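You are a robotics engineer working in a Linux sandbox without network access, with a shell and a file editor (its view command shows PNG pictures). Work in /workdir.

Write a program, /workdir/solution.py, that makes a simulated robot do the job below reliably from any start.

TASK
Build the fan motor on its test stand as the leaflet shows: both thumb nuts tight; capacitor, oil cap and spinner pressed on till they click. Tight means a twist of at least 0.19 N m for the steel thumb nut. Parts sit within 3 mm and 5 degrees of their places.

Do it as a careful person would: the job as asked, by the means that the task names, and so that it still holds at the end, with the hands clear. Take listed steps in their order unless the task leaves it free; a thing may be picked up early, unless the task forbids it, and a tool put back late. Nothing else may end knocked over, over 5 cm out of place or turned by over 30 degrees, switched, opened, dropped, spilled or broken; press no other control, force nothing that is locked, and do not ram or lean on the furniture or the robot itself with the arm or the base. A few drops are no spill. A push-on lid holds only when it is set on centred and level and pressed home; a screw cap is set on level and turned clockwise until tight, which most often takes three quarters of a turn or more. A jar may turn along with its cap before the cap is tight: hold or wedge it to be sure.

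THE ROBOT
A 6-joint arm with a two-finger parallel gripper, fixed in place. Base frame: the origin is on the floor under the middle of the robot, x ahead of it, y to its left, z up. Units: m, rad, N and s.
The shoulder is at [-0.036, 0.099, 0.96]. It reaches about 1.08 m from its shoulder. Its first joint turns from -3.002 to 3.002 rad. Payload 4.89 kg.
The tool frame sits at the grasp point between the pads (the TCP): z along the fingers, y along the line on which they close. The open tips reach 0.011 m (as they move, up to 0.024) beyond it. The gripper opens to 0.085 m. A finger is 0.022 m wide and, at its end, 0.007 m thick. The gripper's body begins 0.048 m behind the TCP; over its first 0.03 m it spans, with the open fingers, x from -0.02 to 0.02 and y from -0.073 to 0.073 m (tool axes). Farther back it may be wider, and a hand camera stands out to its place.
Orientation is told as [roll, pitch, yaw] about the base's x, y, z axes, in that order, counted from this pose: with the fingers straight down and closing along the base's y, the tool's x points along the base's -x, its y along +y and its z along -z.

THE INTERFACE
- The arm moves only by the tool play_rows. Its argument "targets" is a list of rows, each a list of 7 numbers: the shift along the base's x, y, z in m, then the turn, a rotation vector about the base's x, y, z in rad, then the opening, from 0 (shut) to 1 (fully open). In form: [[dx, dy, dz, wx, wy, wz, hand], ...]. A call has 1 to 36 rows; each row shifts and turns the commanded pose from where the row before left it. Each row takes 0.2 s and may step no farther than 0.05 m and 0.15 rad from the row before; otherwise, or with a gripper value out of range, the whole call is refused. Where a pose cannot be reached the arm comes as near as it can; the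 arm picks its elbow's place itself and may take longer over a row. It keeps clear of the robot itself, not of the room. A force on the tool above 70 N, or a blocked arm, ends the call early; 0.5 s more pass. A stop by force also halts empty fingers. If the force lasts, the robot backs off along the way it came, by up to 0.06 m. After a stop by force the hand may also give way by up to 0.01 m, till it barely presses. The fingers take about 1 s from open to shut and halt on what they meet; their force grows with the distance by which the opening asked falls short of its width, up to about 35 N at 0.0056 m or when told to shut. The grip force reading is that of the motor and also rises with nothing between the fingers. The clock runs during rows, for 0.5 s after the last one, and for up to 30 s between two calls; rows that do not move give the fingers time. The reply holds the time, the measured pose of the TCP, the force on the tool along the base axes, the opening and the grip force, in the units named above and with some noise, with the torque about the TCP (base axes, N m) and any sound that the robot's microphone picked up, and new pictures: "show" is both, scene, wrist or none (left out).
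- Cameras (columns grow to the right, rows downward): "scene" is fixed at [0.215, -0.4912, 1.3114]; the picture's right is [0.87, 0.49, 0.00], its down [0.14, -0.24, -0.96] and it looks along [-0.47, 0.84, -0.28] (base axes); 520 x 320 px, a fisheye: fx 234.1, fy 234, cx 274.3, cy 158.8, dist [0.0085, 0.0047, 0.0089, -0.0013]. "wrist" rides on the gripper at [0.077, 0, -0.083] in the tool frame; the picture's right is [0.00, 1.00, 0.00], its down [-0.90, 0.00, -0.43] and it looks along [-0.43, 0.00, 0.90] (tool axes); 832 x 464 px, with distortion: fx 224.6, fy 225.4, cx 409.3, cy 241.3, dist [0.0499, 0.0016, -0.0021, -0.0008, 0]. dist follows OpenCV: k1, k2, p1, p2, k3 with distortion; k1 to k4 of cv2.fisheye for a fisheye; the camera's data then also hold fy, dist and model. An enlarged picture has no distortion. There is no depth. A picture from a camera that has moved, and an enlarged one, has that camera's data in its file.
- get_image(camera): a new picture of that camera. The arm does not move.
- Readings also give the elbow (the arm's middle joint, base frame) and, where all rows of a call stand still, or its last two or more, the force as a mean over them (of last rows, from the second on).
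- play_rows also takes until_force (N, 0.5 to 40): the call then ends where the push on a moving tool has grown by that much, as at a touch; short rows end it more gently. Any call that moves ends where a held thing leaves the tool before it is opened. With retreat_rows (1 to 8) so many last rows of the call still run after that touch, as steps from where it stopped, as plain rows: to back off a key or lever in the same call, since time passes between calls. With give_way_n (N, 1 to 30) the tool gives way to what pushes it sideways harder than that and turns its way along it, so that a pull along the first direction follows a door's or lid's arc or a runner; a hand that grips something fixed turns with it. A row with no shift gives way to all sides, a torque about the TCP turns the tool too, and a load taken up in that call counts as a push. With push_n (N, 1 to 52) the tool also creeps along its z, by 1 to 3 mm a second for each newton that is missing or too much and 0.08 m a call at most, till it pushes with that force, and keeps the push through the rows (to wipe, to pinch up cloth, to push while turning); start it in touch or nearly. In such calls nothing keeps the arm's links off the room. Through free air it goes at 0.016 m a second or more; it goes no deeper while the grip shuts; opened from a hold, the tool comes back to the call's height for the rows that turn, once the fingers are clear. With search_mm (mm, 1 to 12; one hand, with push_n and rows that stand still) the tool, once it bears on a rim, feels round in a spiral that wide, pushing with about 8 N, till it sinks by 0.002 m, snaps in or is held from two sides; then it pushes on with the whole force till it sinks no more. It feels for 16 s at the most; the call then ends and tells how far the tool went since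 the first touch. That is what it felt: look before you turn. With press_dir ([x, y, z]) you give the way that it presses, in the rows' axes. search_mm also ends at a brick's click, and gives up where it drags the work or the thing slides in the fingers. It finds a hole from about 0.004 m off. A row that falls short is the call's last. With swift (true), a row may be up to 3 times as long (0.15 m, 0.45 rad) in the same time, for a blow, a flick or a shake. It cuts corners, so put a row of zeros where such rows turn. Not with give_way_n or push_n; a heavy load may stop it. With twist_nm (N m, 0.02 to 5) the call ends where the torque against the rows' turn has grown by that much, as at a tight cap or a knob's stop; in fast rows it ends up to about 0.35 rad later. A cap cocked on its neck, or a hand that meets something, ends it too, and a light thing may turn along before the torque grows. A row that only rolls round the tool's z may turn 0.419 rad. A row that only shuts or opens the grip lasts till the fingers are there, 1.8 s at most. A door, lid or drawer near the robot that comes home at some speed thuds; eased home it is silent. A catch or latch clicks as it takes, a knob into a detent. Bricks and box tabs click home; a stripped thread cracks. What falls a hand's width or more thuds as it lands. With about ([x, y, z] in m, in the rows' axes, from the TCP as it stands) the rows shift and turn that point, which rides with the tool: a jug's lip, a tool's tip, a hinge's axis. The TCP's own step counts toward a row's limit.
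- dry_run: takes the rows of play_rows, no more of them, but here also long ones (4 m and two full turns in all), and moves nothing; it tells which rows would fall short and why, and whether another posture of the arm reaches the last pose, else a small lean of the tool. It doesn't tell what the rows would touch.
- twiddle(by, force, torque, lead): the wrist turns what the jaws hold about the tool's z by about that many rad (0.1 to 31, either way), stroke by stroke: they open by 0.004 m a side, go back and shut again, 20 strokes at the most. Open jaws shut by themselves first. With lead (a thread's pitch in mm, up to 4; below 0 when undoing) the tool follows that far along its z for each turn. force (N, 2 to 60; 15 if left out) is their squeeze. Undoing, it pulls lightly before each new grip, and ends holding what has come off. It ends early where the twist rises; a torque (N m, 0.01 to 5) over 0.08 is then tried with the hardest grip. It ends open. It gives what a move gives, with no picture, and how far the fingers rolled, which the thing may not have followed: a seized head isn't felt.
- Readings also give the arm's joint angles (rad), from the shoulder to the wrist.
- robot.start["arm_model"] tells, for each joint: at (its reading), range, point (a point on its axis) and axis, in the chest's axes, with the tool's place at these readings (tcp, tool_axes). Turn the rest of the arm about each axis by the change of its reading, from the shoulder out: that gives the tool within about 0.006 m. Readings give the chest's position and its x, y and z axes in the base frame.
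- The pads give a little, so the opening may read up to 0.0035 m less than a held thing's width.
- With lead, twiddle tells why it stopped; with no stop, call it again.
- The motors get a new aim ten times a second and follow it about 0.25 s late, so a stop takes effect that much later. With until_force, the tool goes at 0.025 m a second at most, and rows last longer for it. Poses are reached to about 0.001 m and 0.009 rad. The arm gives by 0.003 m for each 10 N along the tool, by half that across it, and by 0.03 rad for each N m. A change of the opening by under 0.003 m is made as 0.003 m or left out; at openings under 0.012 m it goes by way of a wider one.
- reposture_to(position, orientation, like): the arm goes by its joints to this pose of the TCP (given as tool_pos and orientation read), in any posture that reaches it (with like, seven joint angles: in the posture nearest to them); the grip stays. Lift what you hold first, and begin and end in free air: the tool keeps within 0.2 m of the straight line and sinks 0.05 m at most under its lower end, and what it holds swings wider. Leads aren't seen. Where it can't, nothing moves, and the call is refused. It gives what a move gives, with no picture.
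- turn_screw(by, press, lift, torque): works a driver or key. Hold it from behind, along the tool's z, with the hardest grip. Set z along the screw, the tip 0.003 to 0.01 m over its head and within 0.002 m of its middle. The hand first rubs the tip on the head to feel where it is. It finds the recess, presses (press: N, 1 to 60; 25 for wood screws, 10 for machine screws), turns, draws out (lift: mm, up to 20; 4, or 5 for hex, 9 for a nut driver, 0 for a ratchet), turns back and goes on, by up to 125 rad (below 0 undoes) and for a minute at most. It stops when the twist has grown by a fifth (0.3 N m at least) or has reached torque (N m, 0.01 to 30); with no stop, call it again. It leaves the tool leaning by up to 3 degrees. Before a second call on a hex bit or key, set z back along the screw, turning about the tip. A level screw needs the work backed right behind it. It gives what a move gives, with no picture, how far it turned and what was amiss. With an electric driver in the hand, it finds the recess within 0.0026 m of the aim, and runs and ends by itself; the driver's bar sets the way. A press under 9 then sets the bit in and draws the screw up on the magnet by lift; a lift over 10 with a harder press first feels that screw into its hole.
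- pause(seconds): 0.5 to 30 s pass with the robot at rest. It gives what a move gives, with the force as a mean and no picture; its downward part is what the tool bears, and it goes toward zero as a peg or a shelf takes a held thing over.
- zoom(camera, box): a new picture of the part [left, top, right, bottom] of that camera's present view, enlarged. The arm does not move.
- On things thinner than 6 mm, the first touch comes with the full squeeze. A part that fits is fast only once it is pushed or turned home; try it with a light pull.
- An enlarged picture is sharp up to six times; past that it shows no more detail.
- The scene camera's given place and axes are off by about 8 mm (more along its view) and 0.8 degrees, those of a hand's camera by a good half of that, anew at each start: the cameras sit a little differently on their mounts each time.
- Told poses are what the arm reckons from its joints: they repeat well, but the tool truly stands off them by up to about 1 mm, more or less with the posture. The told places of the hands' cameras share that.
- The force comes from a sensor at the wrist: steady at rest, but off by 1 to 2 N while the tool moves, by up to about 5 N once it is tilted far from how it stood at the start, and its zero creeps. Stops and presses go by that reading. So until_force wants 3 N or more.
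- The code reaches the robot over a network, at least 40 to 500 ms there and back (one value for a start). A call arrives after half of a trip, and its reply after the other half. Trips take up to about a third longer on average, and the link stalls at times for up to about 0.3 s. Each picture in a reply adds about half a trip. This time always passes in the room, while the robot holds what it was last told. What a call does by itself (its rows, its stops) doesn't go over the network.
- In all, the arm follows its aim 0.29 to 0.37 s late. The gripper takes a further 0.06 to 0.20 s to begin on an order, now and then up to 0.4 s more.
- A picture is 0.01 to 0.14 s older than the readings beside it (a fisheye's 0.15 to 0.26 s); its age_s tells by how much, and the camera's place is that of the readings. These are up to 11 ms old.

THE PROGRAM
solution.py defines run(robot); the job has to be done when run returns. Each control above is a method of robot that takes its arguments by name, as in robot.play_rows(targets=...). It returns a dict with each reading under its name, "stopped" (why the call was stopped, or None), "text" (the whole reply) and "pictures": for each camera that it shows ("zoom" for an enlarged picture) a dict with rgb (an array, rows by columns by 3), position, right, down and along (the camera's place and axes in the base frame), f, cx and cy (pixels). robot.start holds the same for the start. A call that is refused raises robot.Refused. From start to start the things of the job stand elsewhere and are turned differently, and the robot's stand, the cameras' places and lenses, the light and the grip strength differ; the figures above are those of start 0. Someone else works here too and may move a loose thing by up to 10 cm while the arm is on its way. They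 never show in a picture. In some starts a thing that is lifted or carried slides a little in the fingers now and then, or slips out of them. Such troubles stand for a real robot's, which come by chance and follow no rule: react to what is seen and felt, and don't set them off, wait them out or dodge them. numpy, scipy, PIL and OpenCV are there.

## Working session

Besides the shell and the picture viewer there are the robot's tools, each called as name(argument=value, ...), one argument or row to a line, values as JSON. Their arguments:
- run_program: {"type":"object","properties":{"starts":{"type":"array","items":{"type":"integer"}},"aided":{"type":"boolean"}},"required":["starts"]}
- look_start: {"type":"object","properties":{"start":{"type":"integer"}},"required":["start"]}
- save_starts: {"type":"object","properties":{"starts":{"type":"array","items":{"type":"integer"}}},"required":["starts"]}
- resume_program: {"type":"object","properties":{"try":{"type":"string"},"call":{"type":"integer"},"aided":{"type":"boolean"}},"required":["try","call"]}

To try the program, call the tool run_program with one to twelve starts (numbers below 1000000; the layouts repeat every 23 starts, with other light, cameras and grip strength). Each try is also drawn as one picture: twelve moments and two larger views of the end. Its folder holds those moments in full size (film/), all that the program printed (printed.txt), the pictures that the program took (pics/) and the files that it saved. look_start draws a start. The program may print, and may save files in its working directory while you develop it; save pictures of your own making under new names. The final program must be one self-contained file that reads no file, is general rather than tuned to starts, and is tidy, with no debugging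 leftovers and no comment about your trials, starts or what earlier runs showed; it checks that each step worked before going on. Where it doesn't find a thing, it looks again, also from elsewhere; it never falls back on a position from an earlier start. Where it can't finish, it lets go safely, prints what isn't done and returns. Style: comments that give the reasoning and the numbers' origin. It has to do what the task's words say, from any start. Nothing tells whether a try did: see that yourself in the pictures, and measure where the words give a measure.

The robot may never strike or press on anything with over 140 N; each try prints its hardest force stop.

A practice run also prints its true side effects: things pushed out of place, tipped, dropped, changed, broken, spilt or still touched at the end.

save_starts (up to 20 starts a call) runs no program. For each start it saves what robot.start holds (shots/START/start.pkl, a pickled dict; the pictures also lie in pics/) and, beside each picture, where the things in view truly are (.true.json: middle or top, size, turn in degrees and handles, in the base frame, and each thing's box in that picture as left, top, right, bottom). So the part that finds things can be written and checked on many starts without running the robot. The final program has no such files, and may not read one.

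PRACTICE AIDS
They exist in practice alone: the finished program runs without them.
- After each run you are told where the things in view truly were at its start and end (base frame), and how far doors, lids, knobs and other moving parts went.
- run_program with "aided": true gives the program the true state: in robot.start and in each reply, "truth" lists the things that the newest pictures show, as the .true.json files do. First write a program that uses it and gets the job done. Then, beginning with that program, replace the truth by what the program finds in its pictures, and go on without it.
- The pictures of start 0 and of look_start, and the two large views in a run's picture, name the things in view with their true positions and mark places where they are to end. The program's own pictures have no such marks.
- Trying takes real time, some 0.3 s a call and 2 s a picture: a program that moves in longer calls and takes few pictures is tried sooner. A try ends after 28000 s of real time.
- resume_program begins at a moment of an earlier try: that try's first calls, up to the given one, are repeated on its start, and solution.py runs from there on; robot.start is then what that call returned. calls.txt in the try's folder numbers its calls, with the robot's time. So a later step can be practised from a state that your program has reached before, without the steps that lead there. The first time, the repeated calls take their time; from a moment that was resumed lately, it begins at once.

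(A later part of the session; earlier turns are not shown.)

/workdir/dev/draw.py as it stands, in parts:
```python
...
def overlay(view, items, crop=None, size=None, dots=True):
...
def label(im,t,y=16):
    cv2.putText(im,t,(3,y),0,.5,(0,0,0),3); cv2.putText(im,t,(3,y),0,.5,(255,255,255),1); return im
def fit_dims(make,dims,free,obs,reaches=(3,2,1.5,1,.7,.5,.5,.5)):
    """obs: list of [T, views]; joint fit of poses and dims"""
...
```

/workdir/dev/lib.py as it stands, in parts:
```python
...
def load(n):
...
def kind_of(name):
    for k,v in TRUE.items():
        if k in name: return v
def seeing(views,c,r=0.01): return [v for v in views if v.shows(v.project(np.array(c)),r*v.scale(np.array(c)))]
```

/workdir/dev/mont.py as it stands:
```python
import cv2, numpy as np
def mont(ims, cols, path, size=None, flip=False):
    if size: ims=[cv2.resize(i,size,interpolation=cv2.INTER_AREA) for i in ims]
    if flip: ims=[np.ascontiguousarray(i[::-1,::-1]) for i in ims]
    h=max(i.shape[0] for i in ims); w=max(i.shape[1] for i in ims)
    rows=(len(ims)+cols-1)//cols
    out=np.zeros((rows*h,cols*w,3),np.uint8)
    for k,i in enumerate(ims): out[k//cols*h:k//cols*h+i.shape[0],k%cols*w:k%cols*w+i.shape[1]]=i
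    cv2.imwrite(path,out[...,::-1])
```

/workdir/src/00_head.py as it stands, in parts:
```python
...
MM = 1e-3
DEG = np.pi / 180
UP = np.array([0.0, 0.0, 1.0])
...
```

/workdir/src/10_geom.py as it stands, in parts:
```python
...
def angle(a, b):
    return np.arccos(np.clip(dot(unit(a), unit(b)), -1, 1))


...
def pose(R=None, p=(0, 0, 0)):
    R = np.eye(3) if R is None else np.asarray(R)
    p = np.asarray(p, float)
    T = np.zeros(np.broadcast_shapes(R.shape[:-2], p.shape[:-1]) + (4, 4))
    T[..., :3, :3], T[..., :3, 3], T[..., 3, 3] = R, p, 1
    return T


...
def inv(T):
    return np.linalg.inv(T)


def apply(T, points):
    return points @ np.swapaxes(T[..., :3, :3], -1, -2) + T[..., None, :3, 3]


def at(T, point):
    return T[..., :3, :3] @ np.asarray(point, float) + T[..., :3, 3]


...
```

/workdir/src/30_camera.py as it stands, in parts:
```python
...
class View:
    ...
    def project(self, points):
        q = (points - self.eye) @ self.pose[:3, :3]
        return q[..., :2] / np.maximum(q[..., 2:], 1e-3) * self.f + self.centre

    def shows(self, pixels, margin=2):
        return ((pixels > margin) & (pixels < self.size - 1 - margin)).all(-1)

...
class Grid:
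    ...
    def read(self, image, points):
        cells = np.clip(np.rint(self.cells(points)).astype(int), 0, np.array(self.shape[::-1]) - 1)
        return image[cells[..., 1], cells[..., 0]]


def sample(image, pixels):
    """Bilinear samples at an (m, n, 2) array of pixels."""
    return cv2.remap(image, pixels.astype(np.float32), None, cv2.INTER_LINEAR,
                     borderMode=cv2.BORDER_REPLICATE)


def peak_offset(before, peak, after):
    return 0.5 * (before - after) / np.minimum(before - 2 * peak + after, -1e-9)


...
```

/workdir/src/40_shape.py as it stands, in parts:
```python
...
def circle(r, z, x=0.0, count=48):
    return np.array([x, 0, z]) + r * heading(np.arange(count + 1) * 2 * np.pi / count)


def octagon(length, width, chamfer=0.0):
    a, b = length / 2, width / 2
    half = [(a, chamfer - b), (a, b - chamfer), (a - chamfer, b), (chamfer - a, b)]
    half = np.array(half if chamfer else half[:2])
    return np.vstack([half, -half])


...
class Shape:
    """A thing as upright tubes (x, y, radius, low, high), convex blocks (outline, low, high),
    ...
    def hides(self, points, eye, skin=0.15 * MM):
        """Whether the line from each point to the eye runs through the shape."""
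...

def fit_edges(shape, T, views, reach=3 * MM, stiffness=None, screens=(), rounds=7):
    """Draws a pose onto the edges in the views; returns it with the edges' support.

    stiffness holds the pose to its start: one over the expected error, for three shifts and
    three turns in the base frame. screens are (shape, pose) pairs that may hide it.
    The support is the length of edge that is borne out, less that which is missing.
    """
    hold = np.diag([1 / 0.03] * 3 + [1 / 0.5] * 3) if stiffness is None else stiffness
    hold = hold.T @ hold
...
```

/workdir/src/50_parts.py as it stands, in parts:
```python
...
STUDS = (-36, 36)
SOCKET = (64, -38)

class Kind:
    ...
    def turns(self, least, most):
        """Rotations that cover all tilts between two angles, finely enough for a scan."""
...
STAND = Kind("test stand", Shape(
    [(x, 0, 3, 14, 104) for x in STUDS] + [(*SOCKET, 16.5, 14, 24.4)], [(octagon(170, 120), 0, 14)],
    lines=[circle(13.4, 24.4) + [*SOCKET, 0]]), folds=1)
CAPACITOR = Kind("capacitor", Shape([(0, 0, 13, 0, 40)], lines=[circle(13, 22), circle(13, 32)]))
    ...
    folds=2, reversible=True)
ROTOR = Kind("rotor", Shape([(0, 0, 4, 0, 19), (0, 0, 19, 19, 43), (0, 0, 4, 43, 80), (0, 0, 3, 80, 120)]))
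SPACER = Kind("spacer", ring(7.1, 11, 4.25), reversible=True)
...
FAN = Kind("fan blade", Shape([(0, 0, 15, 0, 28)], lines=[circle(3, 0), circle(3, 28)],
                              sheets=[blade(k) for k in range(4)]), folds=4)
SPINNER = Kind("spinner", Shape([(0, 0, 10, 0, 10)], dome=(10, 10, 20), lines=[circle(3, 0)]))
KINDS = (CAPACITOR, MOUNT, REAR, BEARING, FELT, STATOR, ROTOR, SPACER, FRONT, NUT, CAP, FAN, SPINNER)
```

View /workdir/pics/v.png

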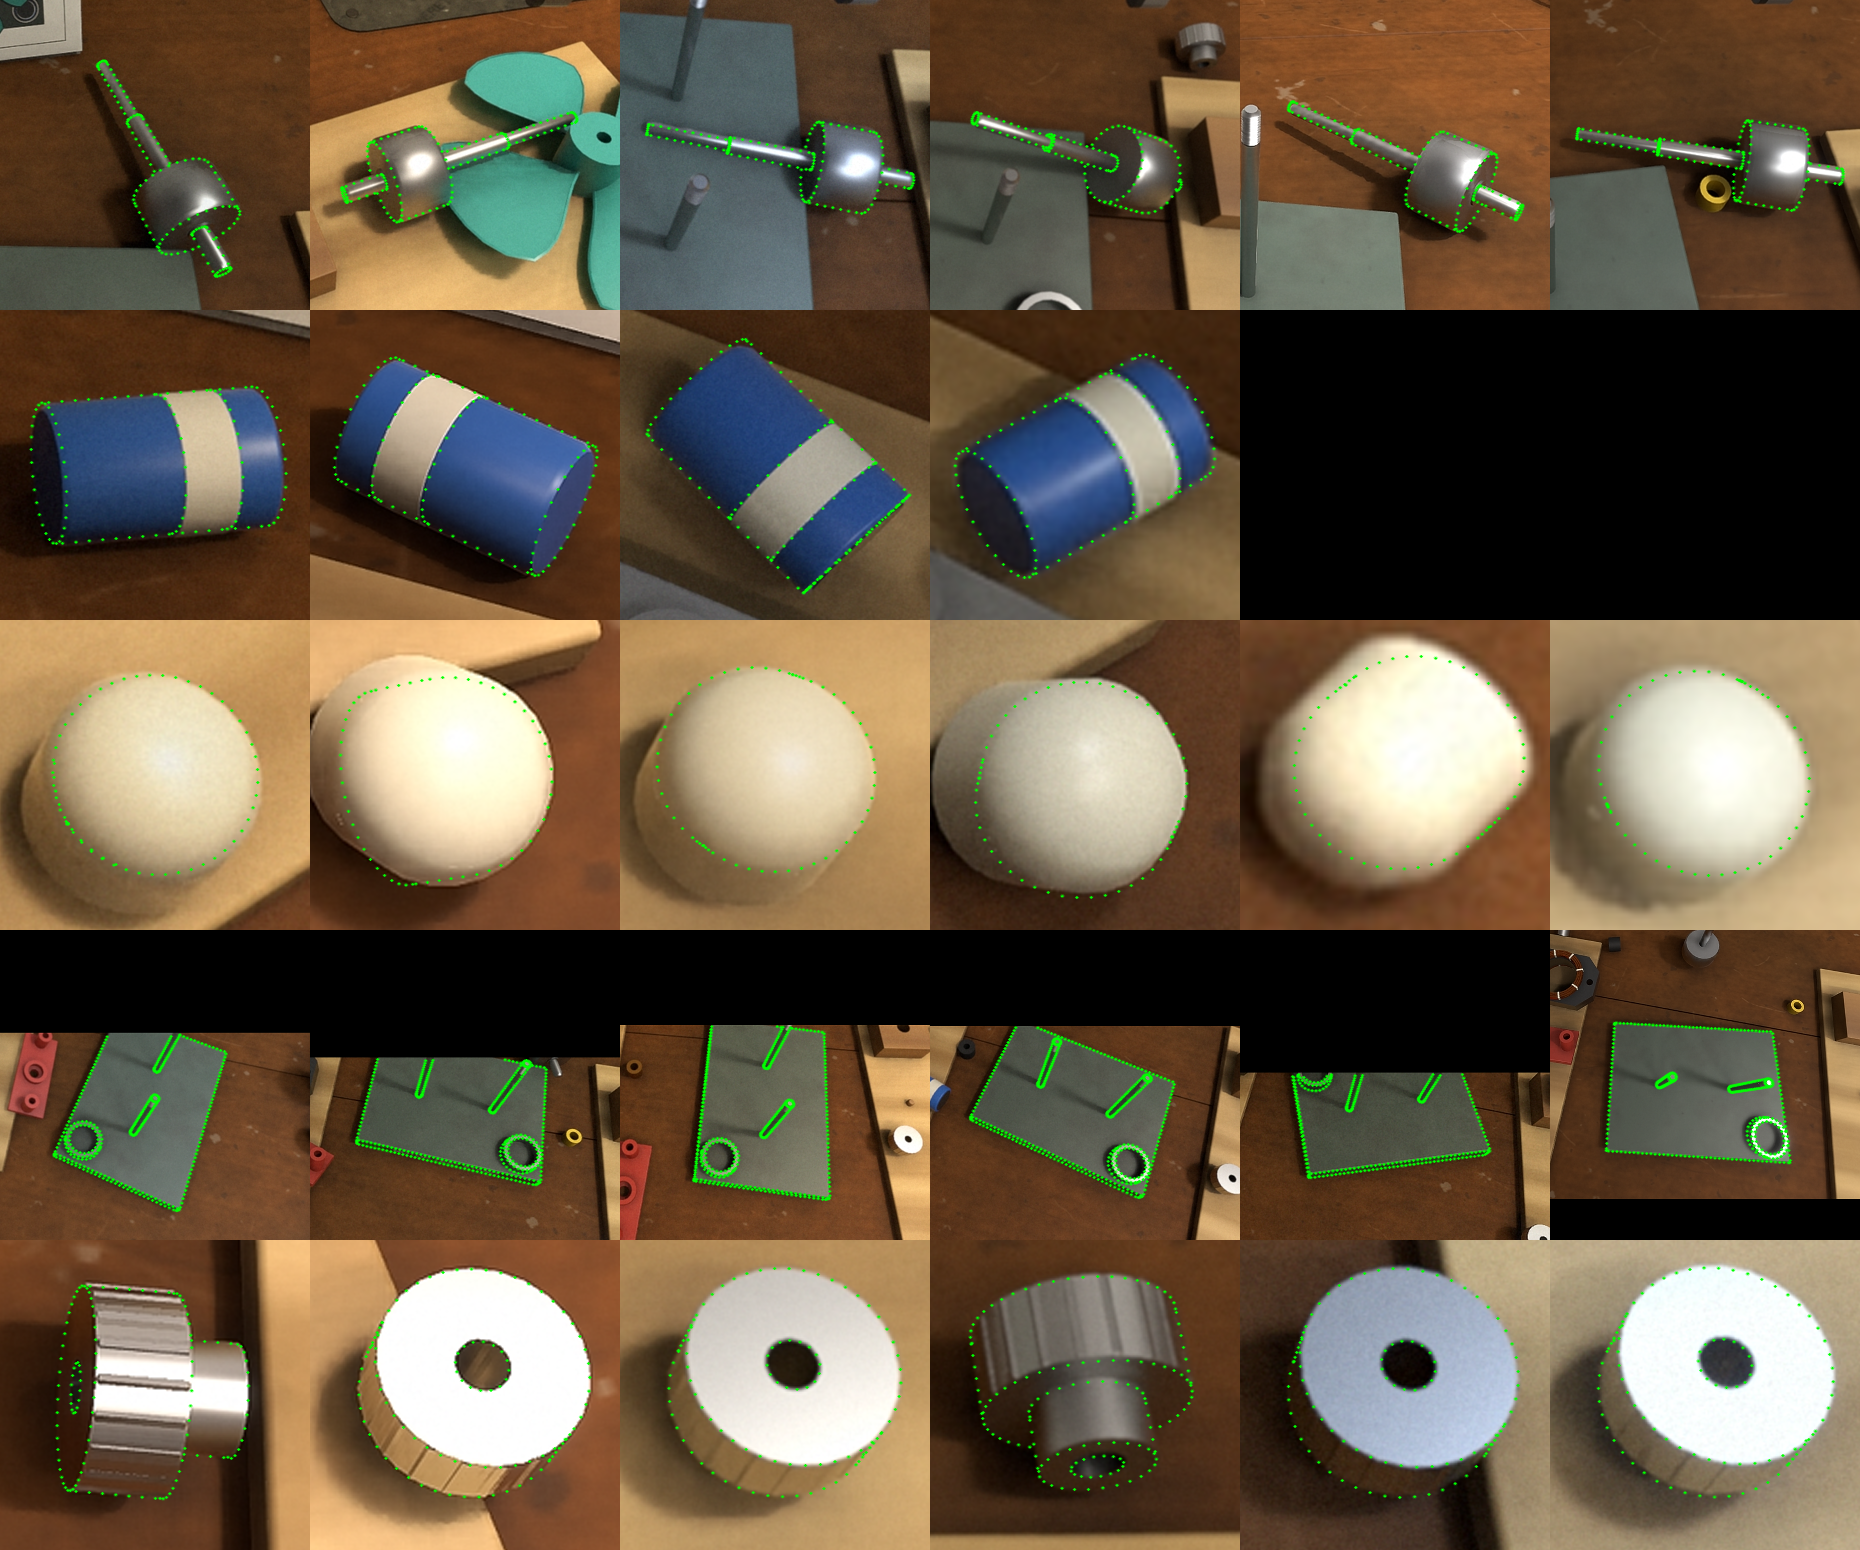

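```bash
cd /workdir && cat > dev/t6.py <<'E'
from draw import *
import lib
for n,ks in ((19,None),(7,None),(17,None),(2,None)):
    pass
ims=[]; obs=[]
mk=lambda r,a,h:Shape([(0,0,r,0,a)],dome=(r,a,h))
S=mk(11,12,20)
for n in (2,7,16,17,19,10,14,18,20):
    d=load(n)
    for nm,T,s,t in pickle.load(open(f'dev/cal/fit{n}.pkl','rb')):
        if nm!='spinner': continue
        close=[l['view'] for l in d['log'] if l.get('thing') and l['thing']['centre']==t['centre']]
        vs=close+seeing(d['survey'],t['centre'],.005)
        off=np.median([at(T2,kind_of(t2['name']).shape.middle)-t2['centre'] for _,T2,_,t2 in pickle.load(open(f'dev/cal/fit{n}.pkl','rb'))],0)
        R=SPINNER.turns(t['tilt']*DEG,t['tilt']*DEG); c=t['centre']+off*[1,1,0]
        f=[fit_edges(S,T,vs,1.5*MM,np.diag([3e3]*3+[300 if t['tilt']==0 else 20]*3)) for T in pose(R,c-R@S.middle)]
        T,s,_=max(f,key=lambda x:x[1]); obs.append([T,vs]); print(n,t['tilt'],angle(T[:3,2],UP)/DEG,s)
        for v in vs[:3]: ims.append(overlay(v,[(S,T)],(at(T,S.middle),S.radius*1.3),210))
print(fit_dims(mk,dict(r=11,a=12,h=20),['r','a','h'],obs,(1,1,.7,.5,.5)))
mont(ims,9,'pics/v.png')
E
export OMP_NUM_THREADS=1 OPENBLAS_NUM_THREADS=1; time python3 dev/t6.py
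```

```text
2 0 0.06553577201585235 0.7042921386936524
7 31 30.023975694321855 0.7919494356265117
16 0 0.08302746526235037 0.7016084158453288
17 29 29.976246743167504 0.708679848452588
19 90 85.6007453206441 0.922096112141423
10 0 0.010900488132101397 0.7217897178137128
14 0 0.1662724404930231 0.7526517697167148
18 0 0.13955197765907754 0.6556724011915072
20 0 0.10418833384366613 0.7566326850985746
{'r': np.float64(11.000586504388256), 'a': np.float64(11.502910086948068), 'h': np.float64(20.687848440218968)}
real	0m9.767s
user	0m9.132s
sys	0m0.623s
```

View /workdir/pics/v.png

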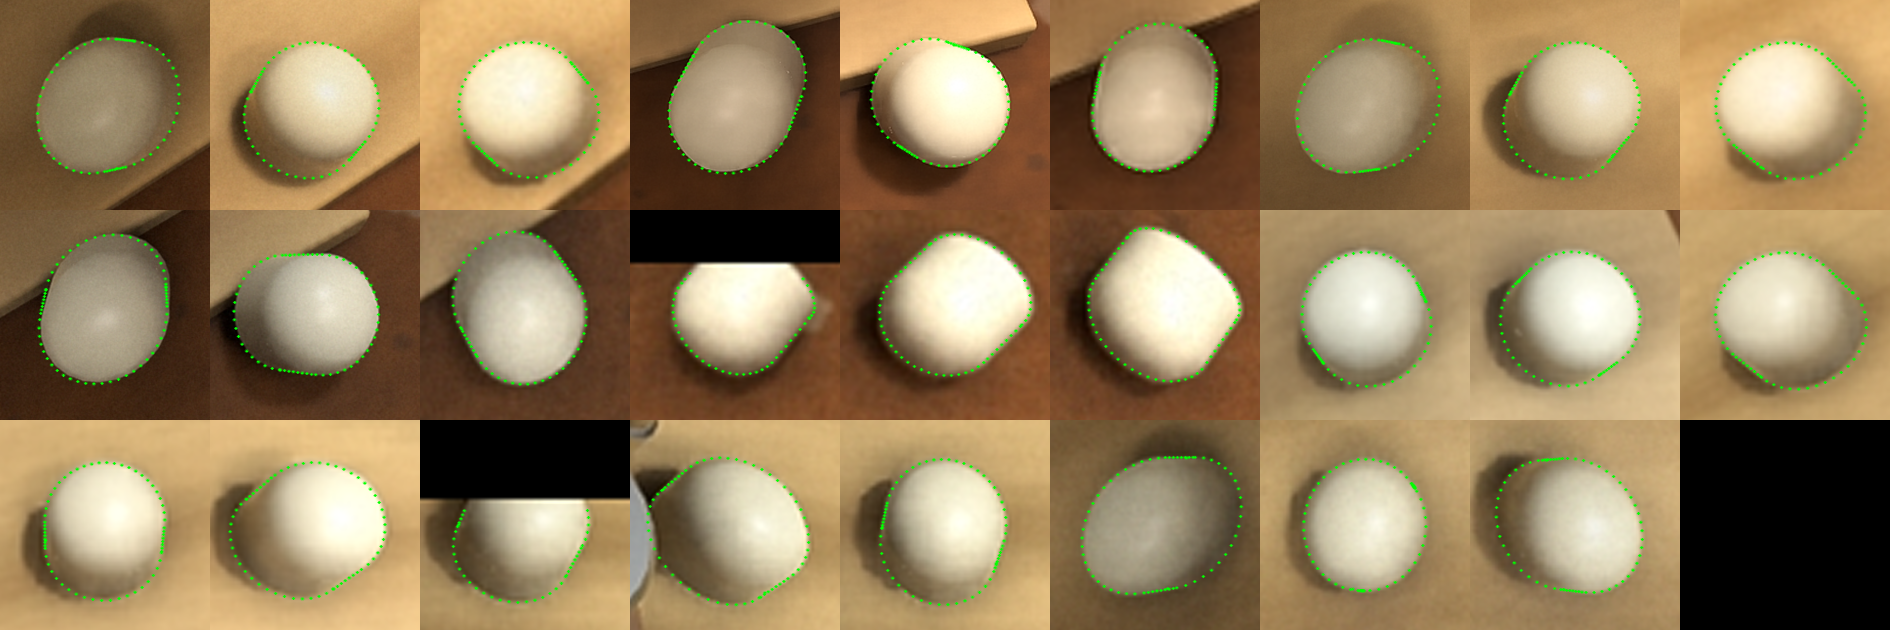

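```bash
cd /workdir && python3 - <<'E'
s=open('src/50_parts.py').read()
s=s.replace("SOCKET = (64, -38)","SOCKET = (64, -40)")
s=s.replace("Shape([(0, 0, 10, 0, 10)], dome=(10, 10, 20), lines","Shape([(0, 0, 11, 0, 11.5)], dome=(11, 11.5, 20.3), lines")
s=s.replace("Shape([(0, 0, 4, 0, 19), (0, 0, 19, 19, 43), (0, 0, 4, 43, 80), (0, 0, 3, 80, 120)])","Shape([(0, 0, 3.6, 0, 19), (0, 0, 18.6, 19, 43), (0, 0, 3.8, 43, 81),\n                             (0, 0, 2.7, 81, 120)])")
open('src/50_parts.py','w').write(s)
E
cat > dev/t7.py <<'E'
from draw import *
import lib, collections
def make(mode):
  def ne(view, pixels, normals, reach):
    offsets = np.arange(-reach - 2, reach + 3.0)
    line = pixels[:, None] + offsets[:, None] * normals[:, None]
    aside = 1.5 * normals[:, None, ::-1] * [-1, 1]
    tone = sum(sample(view.tone, line + k * aside) for k in (-1, 0, 1)) / 3
    slope = np.linalg.norm(tone[:, 2:] - tone[:, :-2], axis=2)
    lin=tone if mode==0 else (np.exp(tone)-39)**mode
    s2=np.linalg.norm(lin[:, 2:] - lin[:, :-2], axis=2)
    middle=s2[:,1:-1]
    clear = np.clip((slope[:,1:-1] - 0.025) / 0.1, 0, 1) * (middle >= s2[:, :-2]) * (middle > s2[:, 2:])
    best = (clear * np.exp(-(offsets[2:-2] / reach) ** 2)).argmax(1)
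    rows = np.arange(len(best))
    fine = peak_offset(*(s2[rows, best + k] for k in range(3)))
    return best - reach + np.clip(fine, -0.5, 0.5), clear[rows, best]
  return ne
R=collections.defaultdict(list)
for n in range(0,23,2):
    d=load(n)
    for nm,T,s,t in pickle.load(open(f'dev/cal/fit{n}.pkl','rb')):
        K=kind_of(t['name'])
        if t['tilt']>0 or K in(FAN,): continue
        close=[l['view'] for l in d['log'] if l.get('thing') and l['thing']['centre']==t['centre']]
        sv=seeing(d['survey'],t['centre'],.005)
        zt=t['centre'][2]-t['size'][2]/2-.76; zt=.009 if abs(zt-.009)<.002 else 0 if abs(zt)<.002 else zt
        for mode in (0,1,2):
            lib.nearest_edge=make(mode)
            a=fit_edges(K.shape,T,sv,1.5*MM)[0]; b=fit_edges(K.shape,T,close or sv,1.5*MM)[0]
            top=K.shape.height*UP
            R[nm,mode].append([(a[2,3]-d['z']-zt)/MM,(b[2,3]-d['z']-zt)/MM,angle(a[:3,2],UP)/DEG,angle(b[:3,2],UP)/DEG,np.linalg.norm((at(a,top)-at(b,top))[:2])/MM])
for (nm,mode),v in sorted(R.items()):
    v=np.array(v); print('%-15s'%nm,mode,len(v),'z sv %.2f+-%.2f close %.2f+-%.2f'%(v[:,0].mean(),v[:,0].std(),v[:,1].mean(),v[:,1].std()),'tilt',v[:,2:4].mean(0).round(1),v[:,2:4].max(0).round(1),'dxy %.2f max %.2f'%(v[:,4].mean(),v[:,4].max()))
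E
export OMP_NUM_THREADS=1 OPENBLAS_NUM_THREADS=1; time python3 dev/t7.py
```

```text
bearing         0 23 z sv -0.01+-0.22 close 0.05+-0.25 tilt [0.7 0.3] [1.5 0.9] dxy 0.21 max 0.51
bearing         1 23 z sv -0.02+-0.22 close 0.07+-0.25 tilt [0.5 0.2] [1.1 0.9] dxy 0.20 max 0.54
bearing         2 23 z sv -0.03+-0.23 close 0.08+-0.25 tilt [0.5 0.2] [1.6 0.8] dxy 0.22 max 0.55
felt ring       0 24 z sv 0.45+-0.22 close 0.45+-0.31 tilt [1.3 0.8] [4.2 2.2] dxy 0.11 max 0.43
felt ring       1 24 z sv 0.42+-0.24 close 0.44+-0.31 tilt [0.6 0.4] [2.2 1. ] dxy 0.11 max 0.43
felt ring       2 24 z sv 0.47+-0.26 close 0.47+-0.31 tilt [0.3 0.3] [0.6 0.5] dxy 0.11 max 0.44
oil cap         0 9 z sv -0.21+-0.14 close 0.04+-0.23 tilt [0.5 0.3] [0.9 0.4] dxy 0.19 max 0.41
oil cap         1 9 z sv -0.18+-0.19 close 0.11+-0.24 tilt [0.2 0.2] [0.3 0.2] dxy 0.16 max 0.37
oil cap         2 9 z sv -0.04+-0.21 close 0.19+-0.24 tilt [0.4 0.1] [1.  0.2] dxy 0.16 max 0.37
red bracket     0 5 z sv -0.16+-0.11 close -0.04+-0.33 tilt [0.2 0.2] [0.3 0.3] dxy 0.23 max 0.39
red bracket     1 5 z sv -0.09+-0.09 close 0.00+-0.34 tilt [0.3 0.2] [0.3 0.3] dxy 0.23 max 0.40
red bracket     2 5 z sv -0.01+-0.09 close 0.07+-0.33 tilt [0.3 0.3] [0.6 0.4] dxy 0.23 max 0.42
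rotor           0 5 z sv 0.19+-0.12 close 0.02+-0.35 tilt [0.6 0.5] [0.8 0.9] dxy 0.55 max 1.23
rotor           1 5 z sv 0.22+-0.21 close 0.22+-0.54 tilt [0.8 0.8] [1.1 0.9] dxy 0.68 max 2.08
rotor           2 5 z sv 0.42+-0.44 close -0.29+-0.83 tilt [1.  0.8] [1.5 1.1] dxy 0.97 max 1.71
rubber mount    0 22 z sv -0.33+-0.37 close -0.32+-0.36 tilt [1.6 0.5] [3.  0.8] dxy 0.25 max 0.61
rubber mount    1 22 z sv -0.28+-0.32 close -0.25+-0.36 tilt [0.9 0.3] [2.  0.5] dxy 0.23 max 0.47
rubber mount    2 22 z sv -0.23+-0.32 close -0.17+-0.36 tilt [0.3 0.2] [0.8 0.4] dxy 0.23 max 0.44
silver bracket  0 11 z sv -0.37+-0.25 close -0.57+-0.45 tilt [0.5 0.4] [1.  1.2] dxy 0.28 max 0.66
silver bracket  1 11 z sv -0.44+-0.21 close -0.59+-0.43 tilt [0.6 0.5] [1.8 1.5] dxy 0.29 max 0.79
silver bracket  2 11 z sv -0.59+-0.21 close -0.65+-0.41 tilt [0.7 0.7] [1.5 1.7] dxy 0.33 max 0.74
spacer          0 10 z sv 0.06+-0.13 close 0.03+-0.35 tilt [1.8 0.5] [3.1 0.8] dxy 0.24 max 0.42
spacer          1 10 z sv -0.00+-0.11 close 0.02+-0.34 tilt [0.8 0.3] [1.6 0.5] dxy 0.22 max 0.42
spacer          2 10 z sv -0.05+-0.11 close 0.01+-0.33 tilt [0.9 0.3] [1.2 0.6] dxy 0.23 max 0.43
spinner         0 6 z sv 0.43+-1.67 close 0.85+-1.72 tilt [4.6 9.2] [19.1 29. ] dxy 0.88 max 4.96
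spinner         1 6 z sv -0.29+-0.53 close 0.13+-0.61 tilt [4.1 9.2] [16.3 22.7] dxy 0.93 max 3.76
spinner         2 6 z sv -0.01+-1.52 close 0.75+-1.51 tilt [ 4.8 13.1] [18.8 28.5] dxy 1.48 max 4.81
stator          0 11 z sv -0.09+-0.13 close -0.27+-0.41 tilt [0.3 0.2] [0.5 0.3] dxy 0.21 max 0.38
stator          1 11 z sv -0.04+-0.16 close -0.19+-0.41 tilt [0.2 0.2] [0.3 0.3] dxy 0.18 max 0.35
stator          2 11 z sv 0.08+-0.22 close -0.09+-0.43 tilt [0.1 0.4] [0.2 0.5] dxy 0.16 max 0.30
test stand      0 12 z sv -0.72+-0.16 close -0.72+-0.16 tilt [0.1 0.1] [0.3 0.3] dxy 0.00 max 0.00
test stand      1 12 z sv -0.82+-0.15 close -0.82+-0.15 tilt [0.2 0.2] [0.3 0.3] dxy 0.00 max 0.00
test stand      2 12 z sv -0.95+-0.19 close -0.95+-0.19 tilt [0.3 0.3] [0.5 0.5] dxy 0.00 max 0.00
thumb nut       0 20 z sv -0.20+-0.31 close -0.03+-0.29 tilt [1.5 0.6] [2.8 1.8] dxy 0.22 max 0.50
thumb nut       1 20 z sv -0.15+-0.26 close -0.01+-0.28 tilt [0.8 0.4] [1.7 1. ] dxy 0.20 max 0.50
thumb nut       2 20 z sv -0.05+-0.22 close 0.02+-0.27 tilt [0.7 0.4] [2.6 0.9] dxy 0.20 max 0.50
real	0m55.312s
user	0m54.133s
sys	0m1.148s
```

```bash
cd /workdir && python3 - <<'E'
s=open('src/40_shape.py').read()
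old=s[s.index("    slope = np.linalg.norm(tone[:, 2:]"):s.index("def fit_edges")]
new='''    clear = np.clip((np.linalg.norm(tone[:, 3:-1] - tone[:, 1:-3], axis=2) - 0.025) / 0.1, 0, 1)
    # The edge's place is read on the plain scale; the logarithm would draw it to the dark side.
    slope = np.linalg.norm(np.exp(tone[:, 2:]) - np.exp(tone[:, :-2]), axis=2)
    clear *= (slope[:, 1:-1] >= slope[:, :-2]) & (slope[:, 1:-1] > slope[:, 2:])
    best = (clear * np.exp(-(offsets[2:-2] / reach) ** 2)).argmax(1)
    rows = np.arange(len(best))
    fine = peak_offset(*(slope[rows, best + k] for k in range(3)))
    return best - reach + np.clip(fine, -0.5, 0.5), clear[rows, best]


'''
s=s.replace(old,new); open('src/40_shape.py','w').write(s)
s=open('src/50_parts.py').read()
s=s.replace("[(x, 0, 3, 14, 104) for x in STUDS] + [(*SOCKET, 16.5, 14, 24.4)], [(octagon(170, 120), 0, 14)]","[(x, 0, 2.9, 13, 103.5) for x in STUDS] + [(*SOCKET, 16.5, 13, 23.8)],\n    [(octagon(169.6, 120), 0, 13)]").replace("circle(13.4, 24.4)","circle(13.2, 23.8)")
open('src/50_parts.py','w').write(s)
E
cat > dev/t8.py <<'E'
from draw import *
import collections
out=[]
for n in range(23):
    d=load(n); fits=pickle.load(open(f'dev/cal/fit{n}.pkl','rb'))
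    S=[T for nm,T,_,_ in fits if nm=='test stand'][0]
    for vi,v in enumerate(d['survey']):
        im=cv2.GaussianBlur(v.rgb.astype(np.float32),(0,0),1.5)
        for nm,T,s,t in fits:
            K=kind_of(t['name']); P=K.shape.skin; P=P[~K.shape.hides(P,at(inv(T),v.eye))]
            px=v.project(apply(T,P))
            if v.shows(px).mean()<.9: continue
            m=np.zeros(im.shape[:2],np.uint8)
            for u in np.rint(px).astype(int): cv2.circle(m,tuple(u),2,1,-1)
            m=cv2.erode(m,np.ones((7,7))); c=im[m>0]
            if len(c)>20: out.append((n,vi,nm,c[np.random.randint(len(c),size=40)]))
        px=v.project(apply(S,np.random.uniform(-1,1,(400,3))*[.08,.055,0]+[0,0,.013])); px=px[v.shows(px)]
        if len(px)>100: out.append((n,vi,'plate',sample(im,px[None,:40])[0]))
        c=im[4::8,4::8].reshape(-1,3); a=np.log((c[:,0]+5)/(c[:,2]+5)); g=np.log((c[:,0]+5)/(c[:,1]+5))
        for nm,sel in(('table',(g>.38)&(g<.8)&(a>.7)),('board',(g>.1)&(g<.3)&(a>.35)&(a<.9)&(c[:,0]>110))):
            if sel.sum()>500: out.append((n,vi,nm,c[sel][np.random.randint(sel.sum(),size=40)]))
pickle.dump(out,open('dev/col.pkl','wb'))
E
export OMP_NUM_THREADS=1 OPENBLAS_NUM_THREADS=1; time python3 dev/t8.py; python3 -c "import matplotlib; print(matplotlib.__version__)"
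cat > dev/t9.py <<'E'
from draw import *
out=pickle.load(open('dev/col.pkl','rb'))
f=lambda c:np.stack([np.log((c[...,0]+8)/(c[...,1]+8)),np.log((c[...,1]+8)/(c[...,2]+8)),np.log(c.mean(-1)+8)],-1)
ref={n:{k:np.median(np.vstack([f(c) for m,_,nm,c in out if m==n and nm==k]),0) for k in('table','board','plate','felt ring','stator')} for n in range(23)}
for n in range(23): print(n,*[np.round(ref[n][k],2) for k in ref[n]])
E
python3 dev/t9.py
```

```text
0 [0.44 0.53 4.33] [0.19 0.38 5.04] [-0.09  0.08  4.65] [0.04 0.11 5.29] [0.2  0.26 4.02]
1 [0.46 0.61 4.09] [0.21 0.44 4.86] [-0.07  0.15  4.4 ] [0.06 0.17 5.07] [0.2  0.25 3.77]
2 [0.51 0.66 4.18] [0.25 0.47 4.92] [-0.01  0.19  4.52] [0.12 0.22 5.02] [0.27 0.37 3.95]
3 [0.48 0.59 4.15] [0.24 0.42 4.91] [-0.05  0.13  4.46] [0.08 0.15 5.03] [0.27 0.37 3.81]
4 [0.48 0.65 4.08] [0.24 0.48 4.88] [-0.05  0.18  4.38] [0.09 0.2  5.06] [0.27 0.39 3.74]
5 [0.46 0.58 4.13] [0.23 0.41 4.89] [-0.05  0.1   4.52] [0.07 0.14 5.18] [0.26 0.27 3.85]
6 [0.38 0.46 4.05] [0.14 0.29 4.88] [-0.16 -0.02  4.47] [-0.02  0.01  5.25] [0.13 0.1  3.9 ]
7 [0.51 0.6  4.3 ] [0.25 0.41 5.01] [-0.01  0.15  4.57] [0.11 0.17 5.22] [0.27 0.33 3.95]
8 [0.51 0.56 4.26] [0.26 0.39 4.99] [-0.01  0.1   4.55] [0.11 0.13 5.19] [0.25 0.18 4.02]
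9 [0.47 0.58 4.17] [0.23 0.42 4.94] [-0.05  0.13  4.42] [0.08 0.16 5.14] [0.24 0.36 3.8 ]
10 [0.4  0.51 4.13] [0.17 0.34 4.92] [-0.12  0.04  4.5 ] [0.01 0.08 5.18] [0.15 0.15 3.87]
11 [0.46 0.54 4.4 ] [0.21 0.39 5.11] [-0.07  0.11  4.68] [0.04 0.11 5.29] [0.23 0.3  4.08]
12 [0.44 0.57 4.04] [0.19 0.4  4.88] [-0.08  0.09  4.45] [0.04 0.13 5.03] [0.21 0.25 3.64]
13 [0.42 0.49 4.15] [0.18 0.32 4.94] [-0.11  0.03  4.52] [0.03 0.07 5.12] [0.18 0.21 3.88]
14 [0.44 0.55 4.15] [0.21 0.39 4.91] [-0.08  0.1   4.48] [0.05 0.12 5.15] [0.19 0.26 3.8 ]
15 [0.45 0.55 4.28] [0.21 0.41 5.02] [-0.08  0.11  4.58] [0.05 0.13 5.3 ] [0.23 0.35 3.91]
16 [0.5  0.61 4.19] [0.25 0.45 4.94] [-0.04  0.17  4.39] [0.09 0.17 5.18] [0.24 0.35 3.8 ]
17 [0.44 0.54 4.04] [0.21 0.37 4.81] [-0.09  0.07  4.37] [0.05 0.11 5.03] [0.18 0.22 3.85]
18 [0.44 0.56 4.19] [0.2  0.41 4.97] [-0.09  0.11  4.49] [0.05 0.14 5.18] [0.27 0.28 3.84]
19 [0.47 0.58 4.26] [0.23 0.42 5.03] [-0.06  0.13  4.57] [0.09 0.16 5.19] [0.24 0.34 3.97]
20 [0.44 0.56 4.17] [0.2  0.39 4.92] [-0.09  0.1   4.48] [0.05 0.13 5.18] [0.2  0.23 3.91]
21 [0.43 0.53 4.16] [0.19 0.38 4.95] [-0.09  0.08  4.45] [0.04 0.12 5.1 ] [0.21 0.24 3.83]
22 [0.43 0.61 4.  ] [0.19 0.43 4.79] [-0.1   0.13  4.29] [0.04 0.16 5.04] [0.2  0.31 3.71]
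real	0m28.957s
user	0m28.527s
sys	0m0.376s
Traceback (most recent call last):
  File "<string>", line 1, in <module>
    import matplotlib; print(matplotlib.__version__)
    ^^^^^^^^^^^^^^^^^
ModuleNotFoundError: No module named 'matplotlib'
```

```bash
cd /workdir && cat >> dev/t9.py <<'E'
names=sorted({o[2] for o in out}); ims=[]
tab={(n,vi):np.median(f(c)[:,2]) for n,vi,nm,c in out if nm=='table'}
for nm in names:
    X=np.vstack([f(c)-np.r_[ref[n]['plate'][:2]-[-.13,-.03],ref[n]['table'][2]] for n,vi,k,c in out if k==nm])
    im=np.zeros((300,600,3),np.uint8)
    for k in range(3): im[:, :300, k]=0
    def acc(u,v,x0):
        H=np.histogram2d(v,u,300,[[0,300],[0,300]])[0]; H=cv2.GaussianBlur(H,(0,0),1.2); im[:,x0:x0+300]=np.uint8(255*(H/H.max())**.35)[...,None]
    acc(130+X[:,0]*120,190-X[:,1]*120,0); acc(100+(X[:,0]+X[:,1])*100,170-X[:,2]*100,300)
    for x in(70,130,190,250): cv2.line(im,(x,0),(x,299),(0,0,160) if x!=130 else (0,130,0),1)
    for y in(70,130,190,250): cv2.line(im,(0,y),(299,y),(0,0,160) if y!=190 else (0,130,0),1)
    for x in(400,450,500,550): cv2.line(im,(x,0),(x,299),(0,0,160) if x!=400 else (0,130,0),1)
    for y in(70,120,170,220): cv2.line(im,(300,y),(599,y),(0,0,160) if y!=170 else (0,130,0),1)
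    cv2.rectangle(im,(0,0),(599,299),(255,0,0)); ims.append(label(im,nm)); print('%-15s'%nm,np.median(X,0).round(2),np.percentile(X,[15,85],0).round(2).T.ravel())
mont(ims,3,'pics/v.png')
E
python3 dev/t9.py | tail -17
```

```text
bearing         [ 0.43  0.71 -0.16] [ 0.33  0.57  0.57  0.92 -0.59  0.13]
board           [0.15 0.26 0.77] [0.12 0.19 0.22 0.3  0.54 0.99]
capacitor       [-0.36 -0.57  0.4 ] [-0.56 -0.02 -0.66 -0.06  0.01  0.92]
fan blade       [-0.8  -0.08  0.79] [-0.86 -0.63 -0.09 -0.07  0.64  0.92]
felt ring       [0.   0.   0.97] [-0.01  0.15 -0.02  0.16  0.37  1.15]
oil cap         [ 0.07  0.03 -0.02] [-0.05  0.18 -0.12  0.26 -0.53  0.4 ]
plate           [-0.13 -0.03  0.31] [-0.15 -0.11 -0.05 -0.02  0.12  0.45]
red bracket     [0.87 0.04 0.29] [ 0.68  0.99 -0.03  0.1  -0.02  0.47]
rotor           [ 0.03 -0.03  0.19] [-0.04  0.22 -0.11  0.23 -0.31  0.62]
rubber mount    [ 0.02 -0.05 -0.62] [-0.02  0.11 -0.09  0.06 -0.93 -0.36]
silver bracket  [-0.03 -0.1   0.35] [-0.04  0.01 -0.11 -0.06  0.11  0.68]
spacer          [0.18 1.   0.35] [ 0.12  0.26  0.76  1.27 -0.16  0.78]
spinner         [0.   0.02 1.14] [-0.04  0.06 -0.02  0.08  0.75  1.29]
stator          [ 0.16  0.14 -0.3 ] [-0.02  0.47 -0.1   0.37 -0.59  0.02]
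table           [0.4  0.43 0.  ] [ 0.36  0.43  0.34  0.51 -0.23  0.21]
test stand      [-0.13 -0.03  0.31] [-0.15 -0.1  -0.05 -0.01  0.1   0.47]
thumb nut       [ 0.   -0.07  0.65] [-0.05  0.19 -0.12  0.3   0.07  1.16]
```

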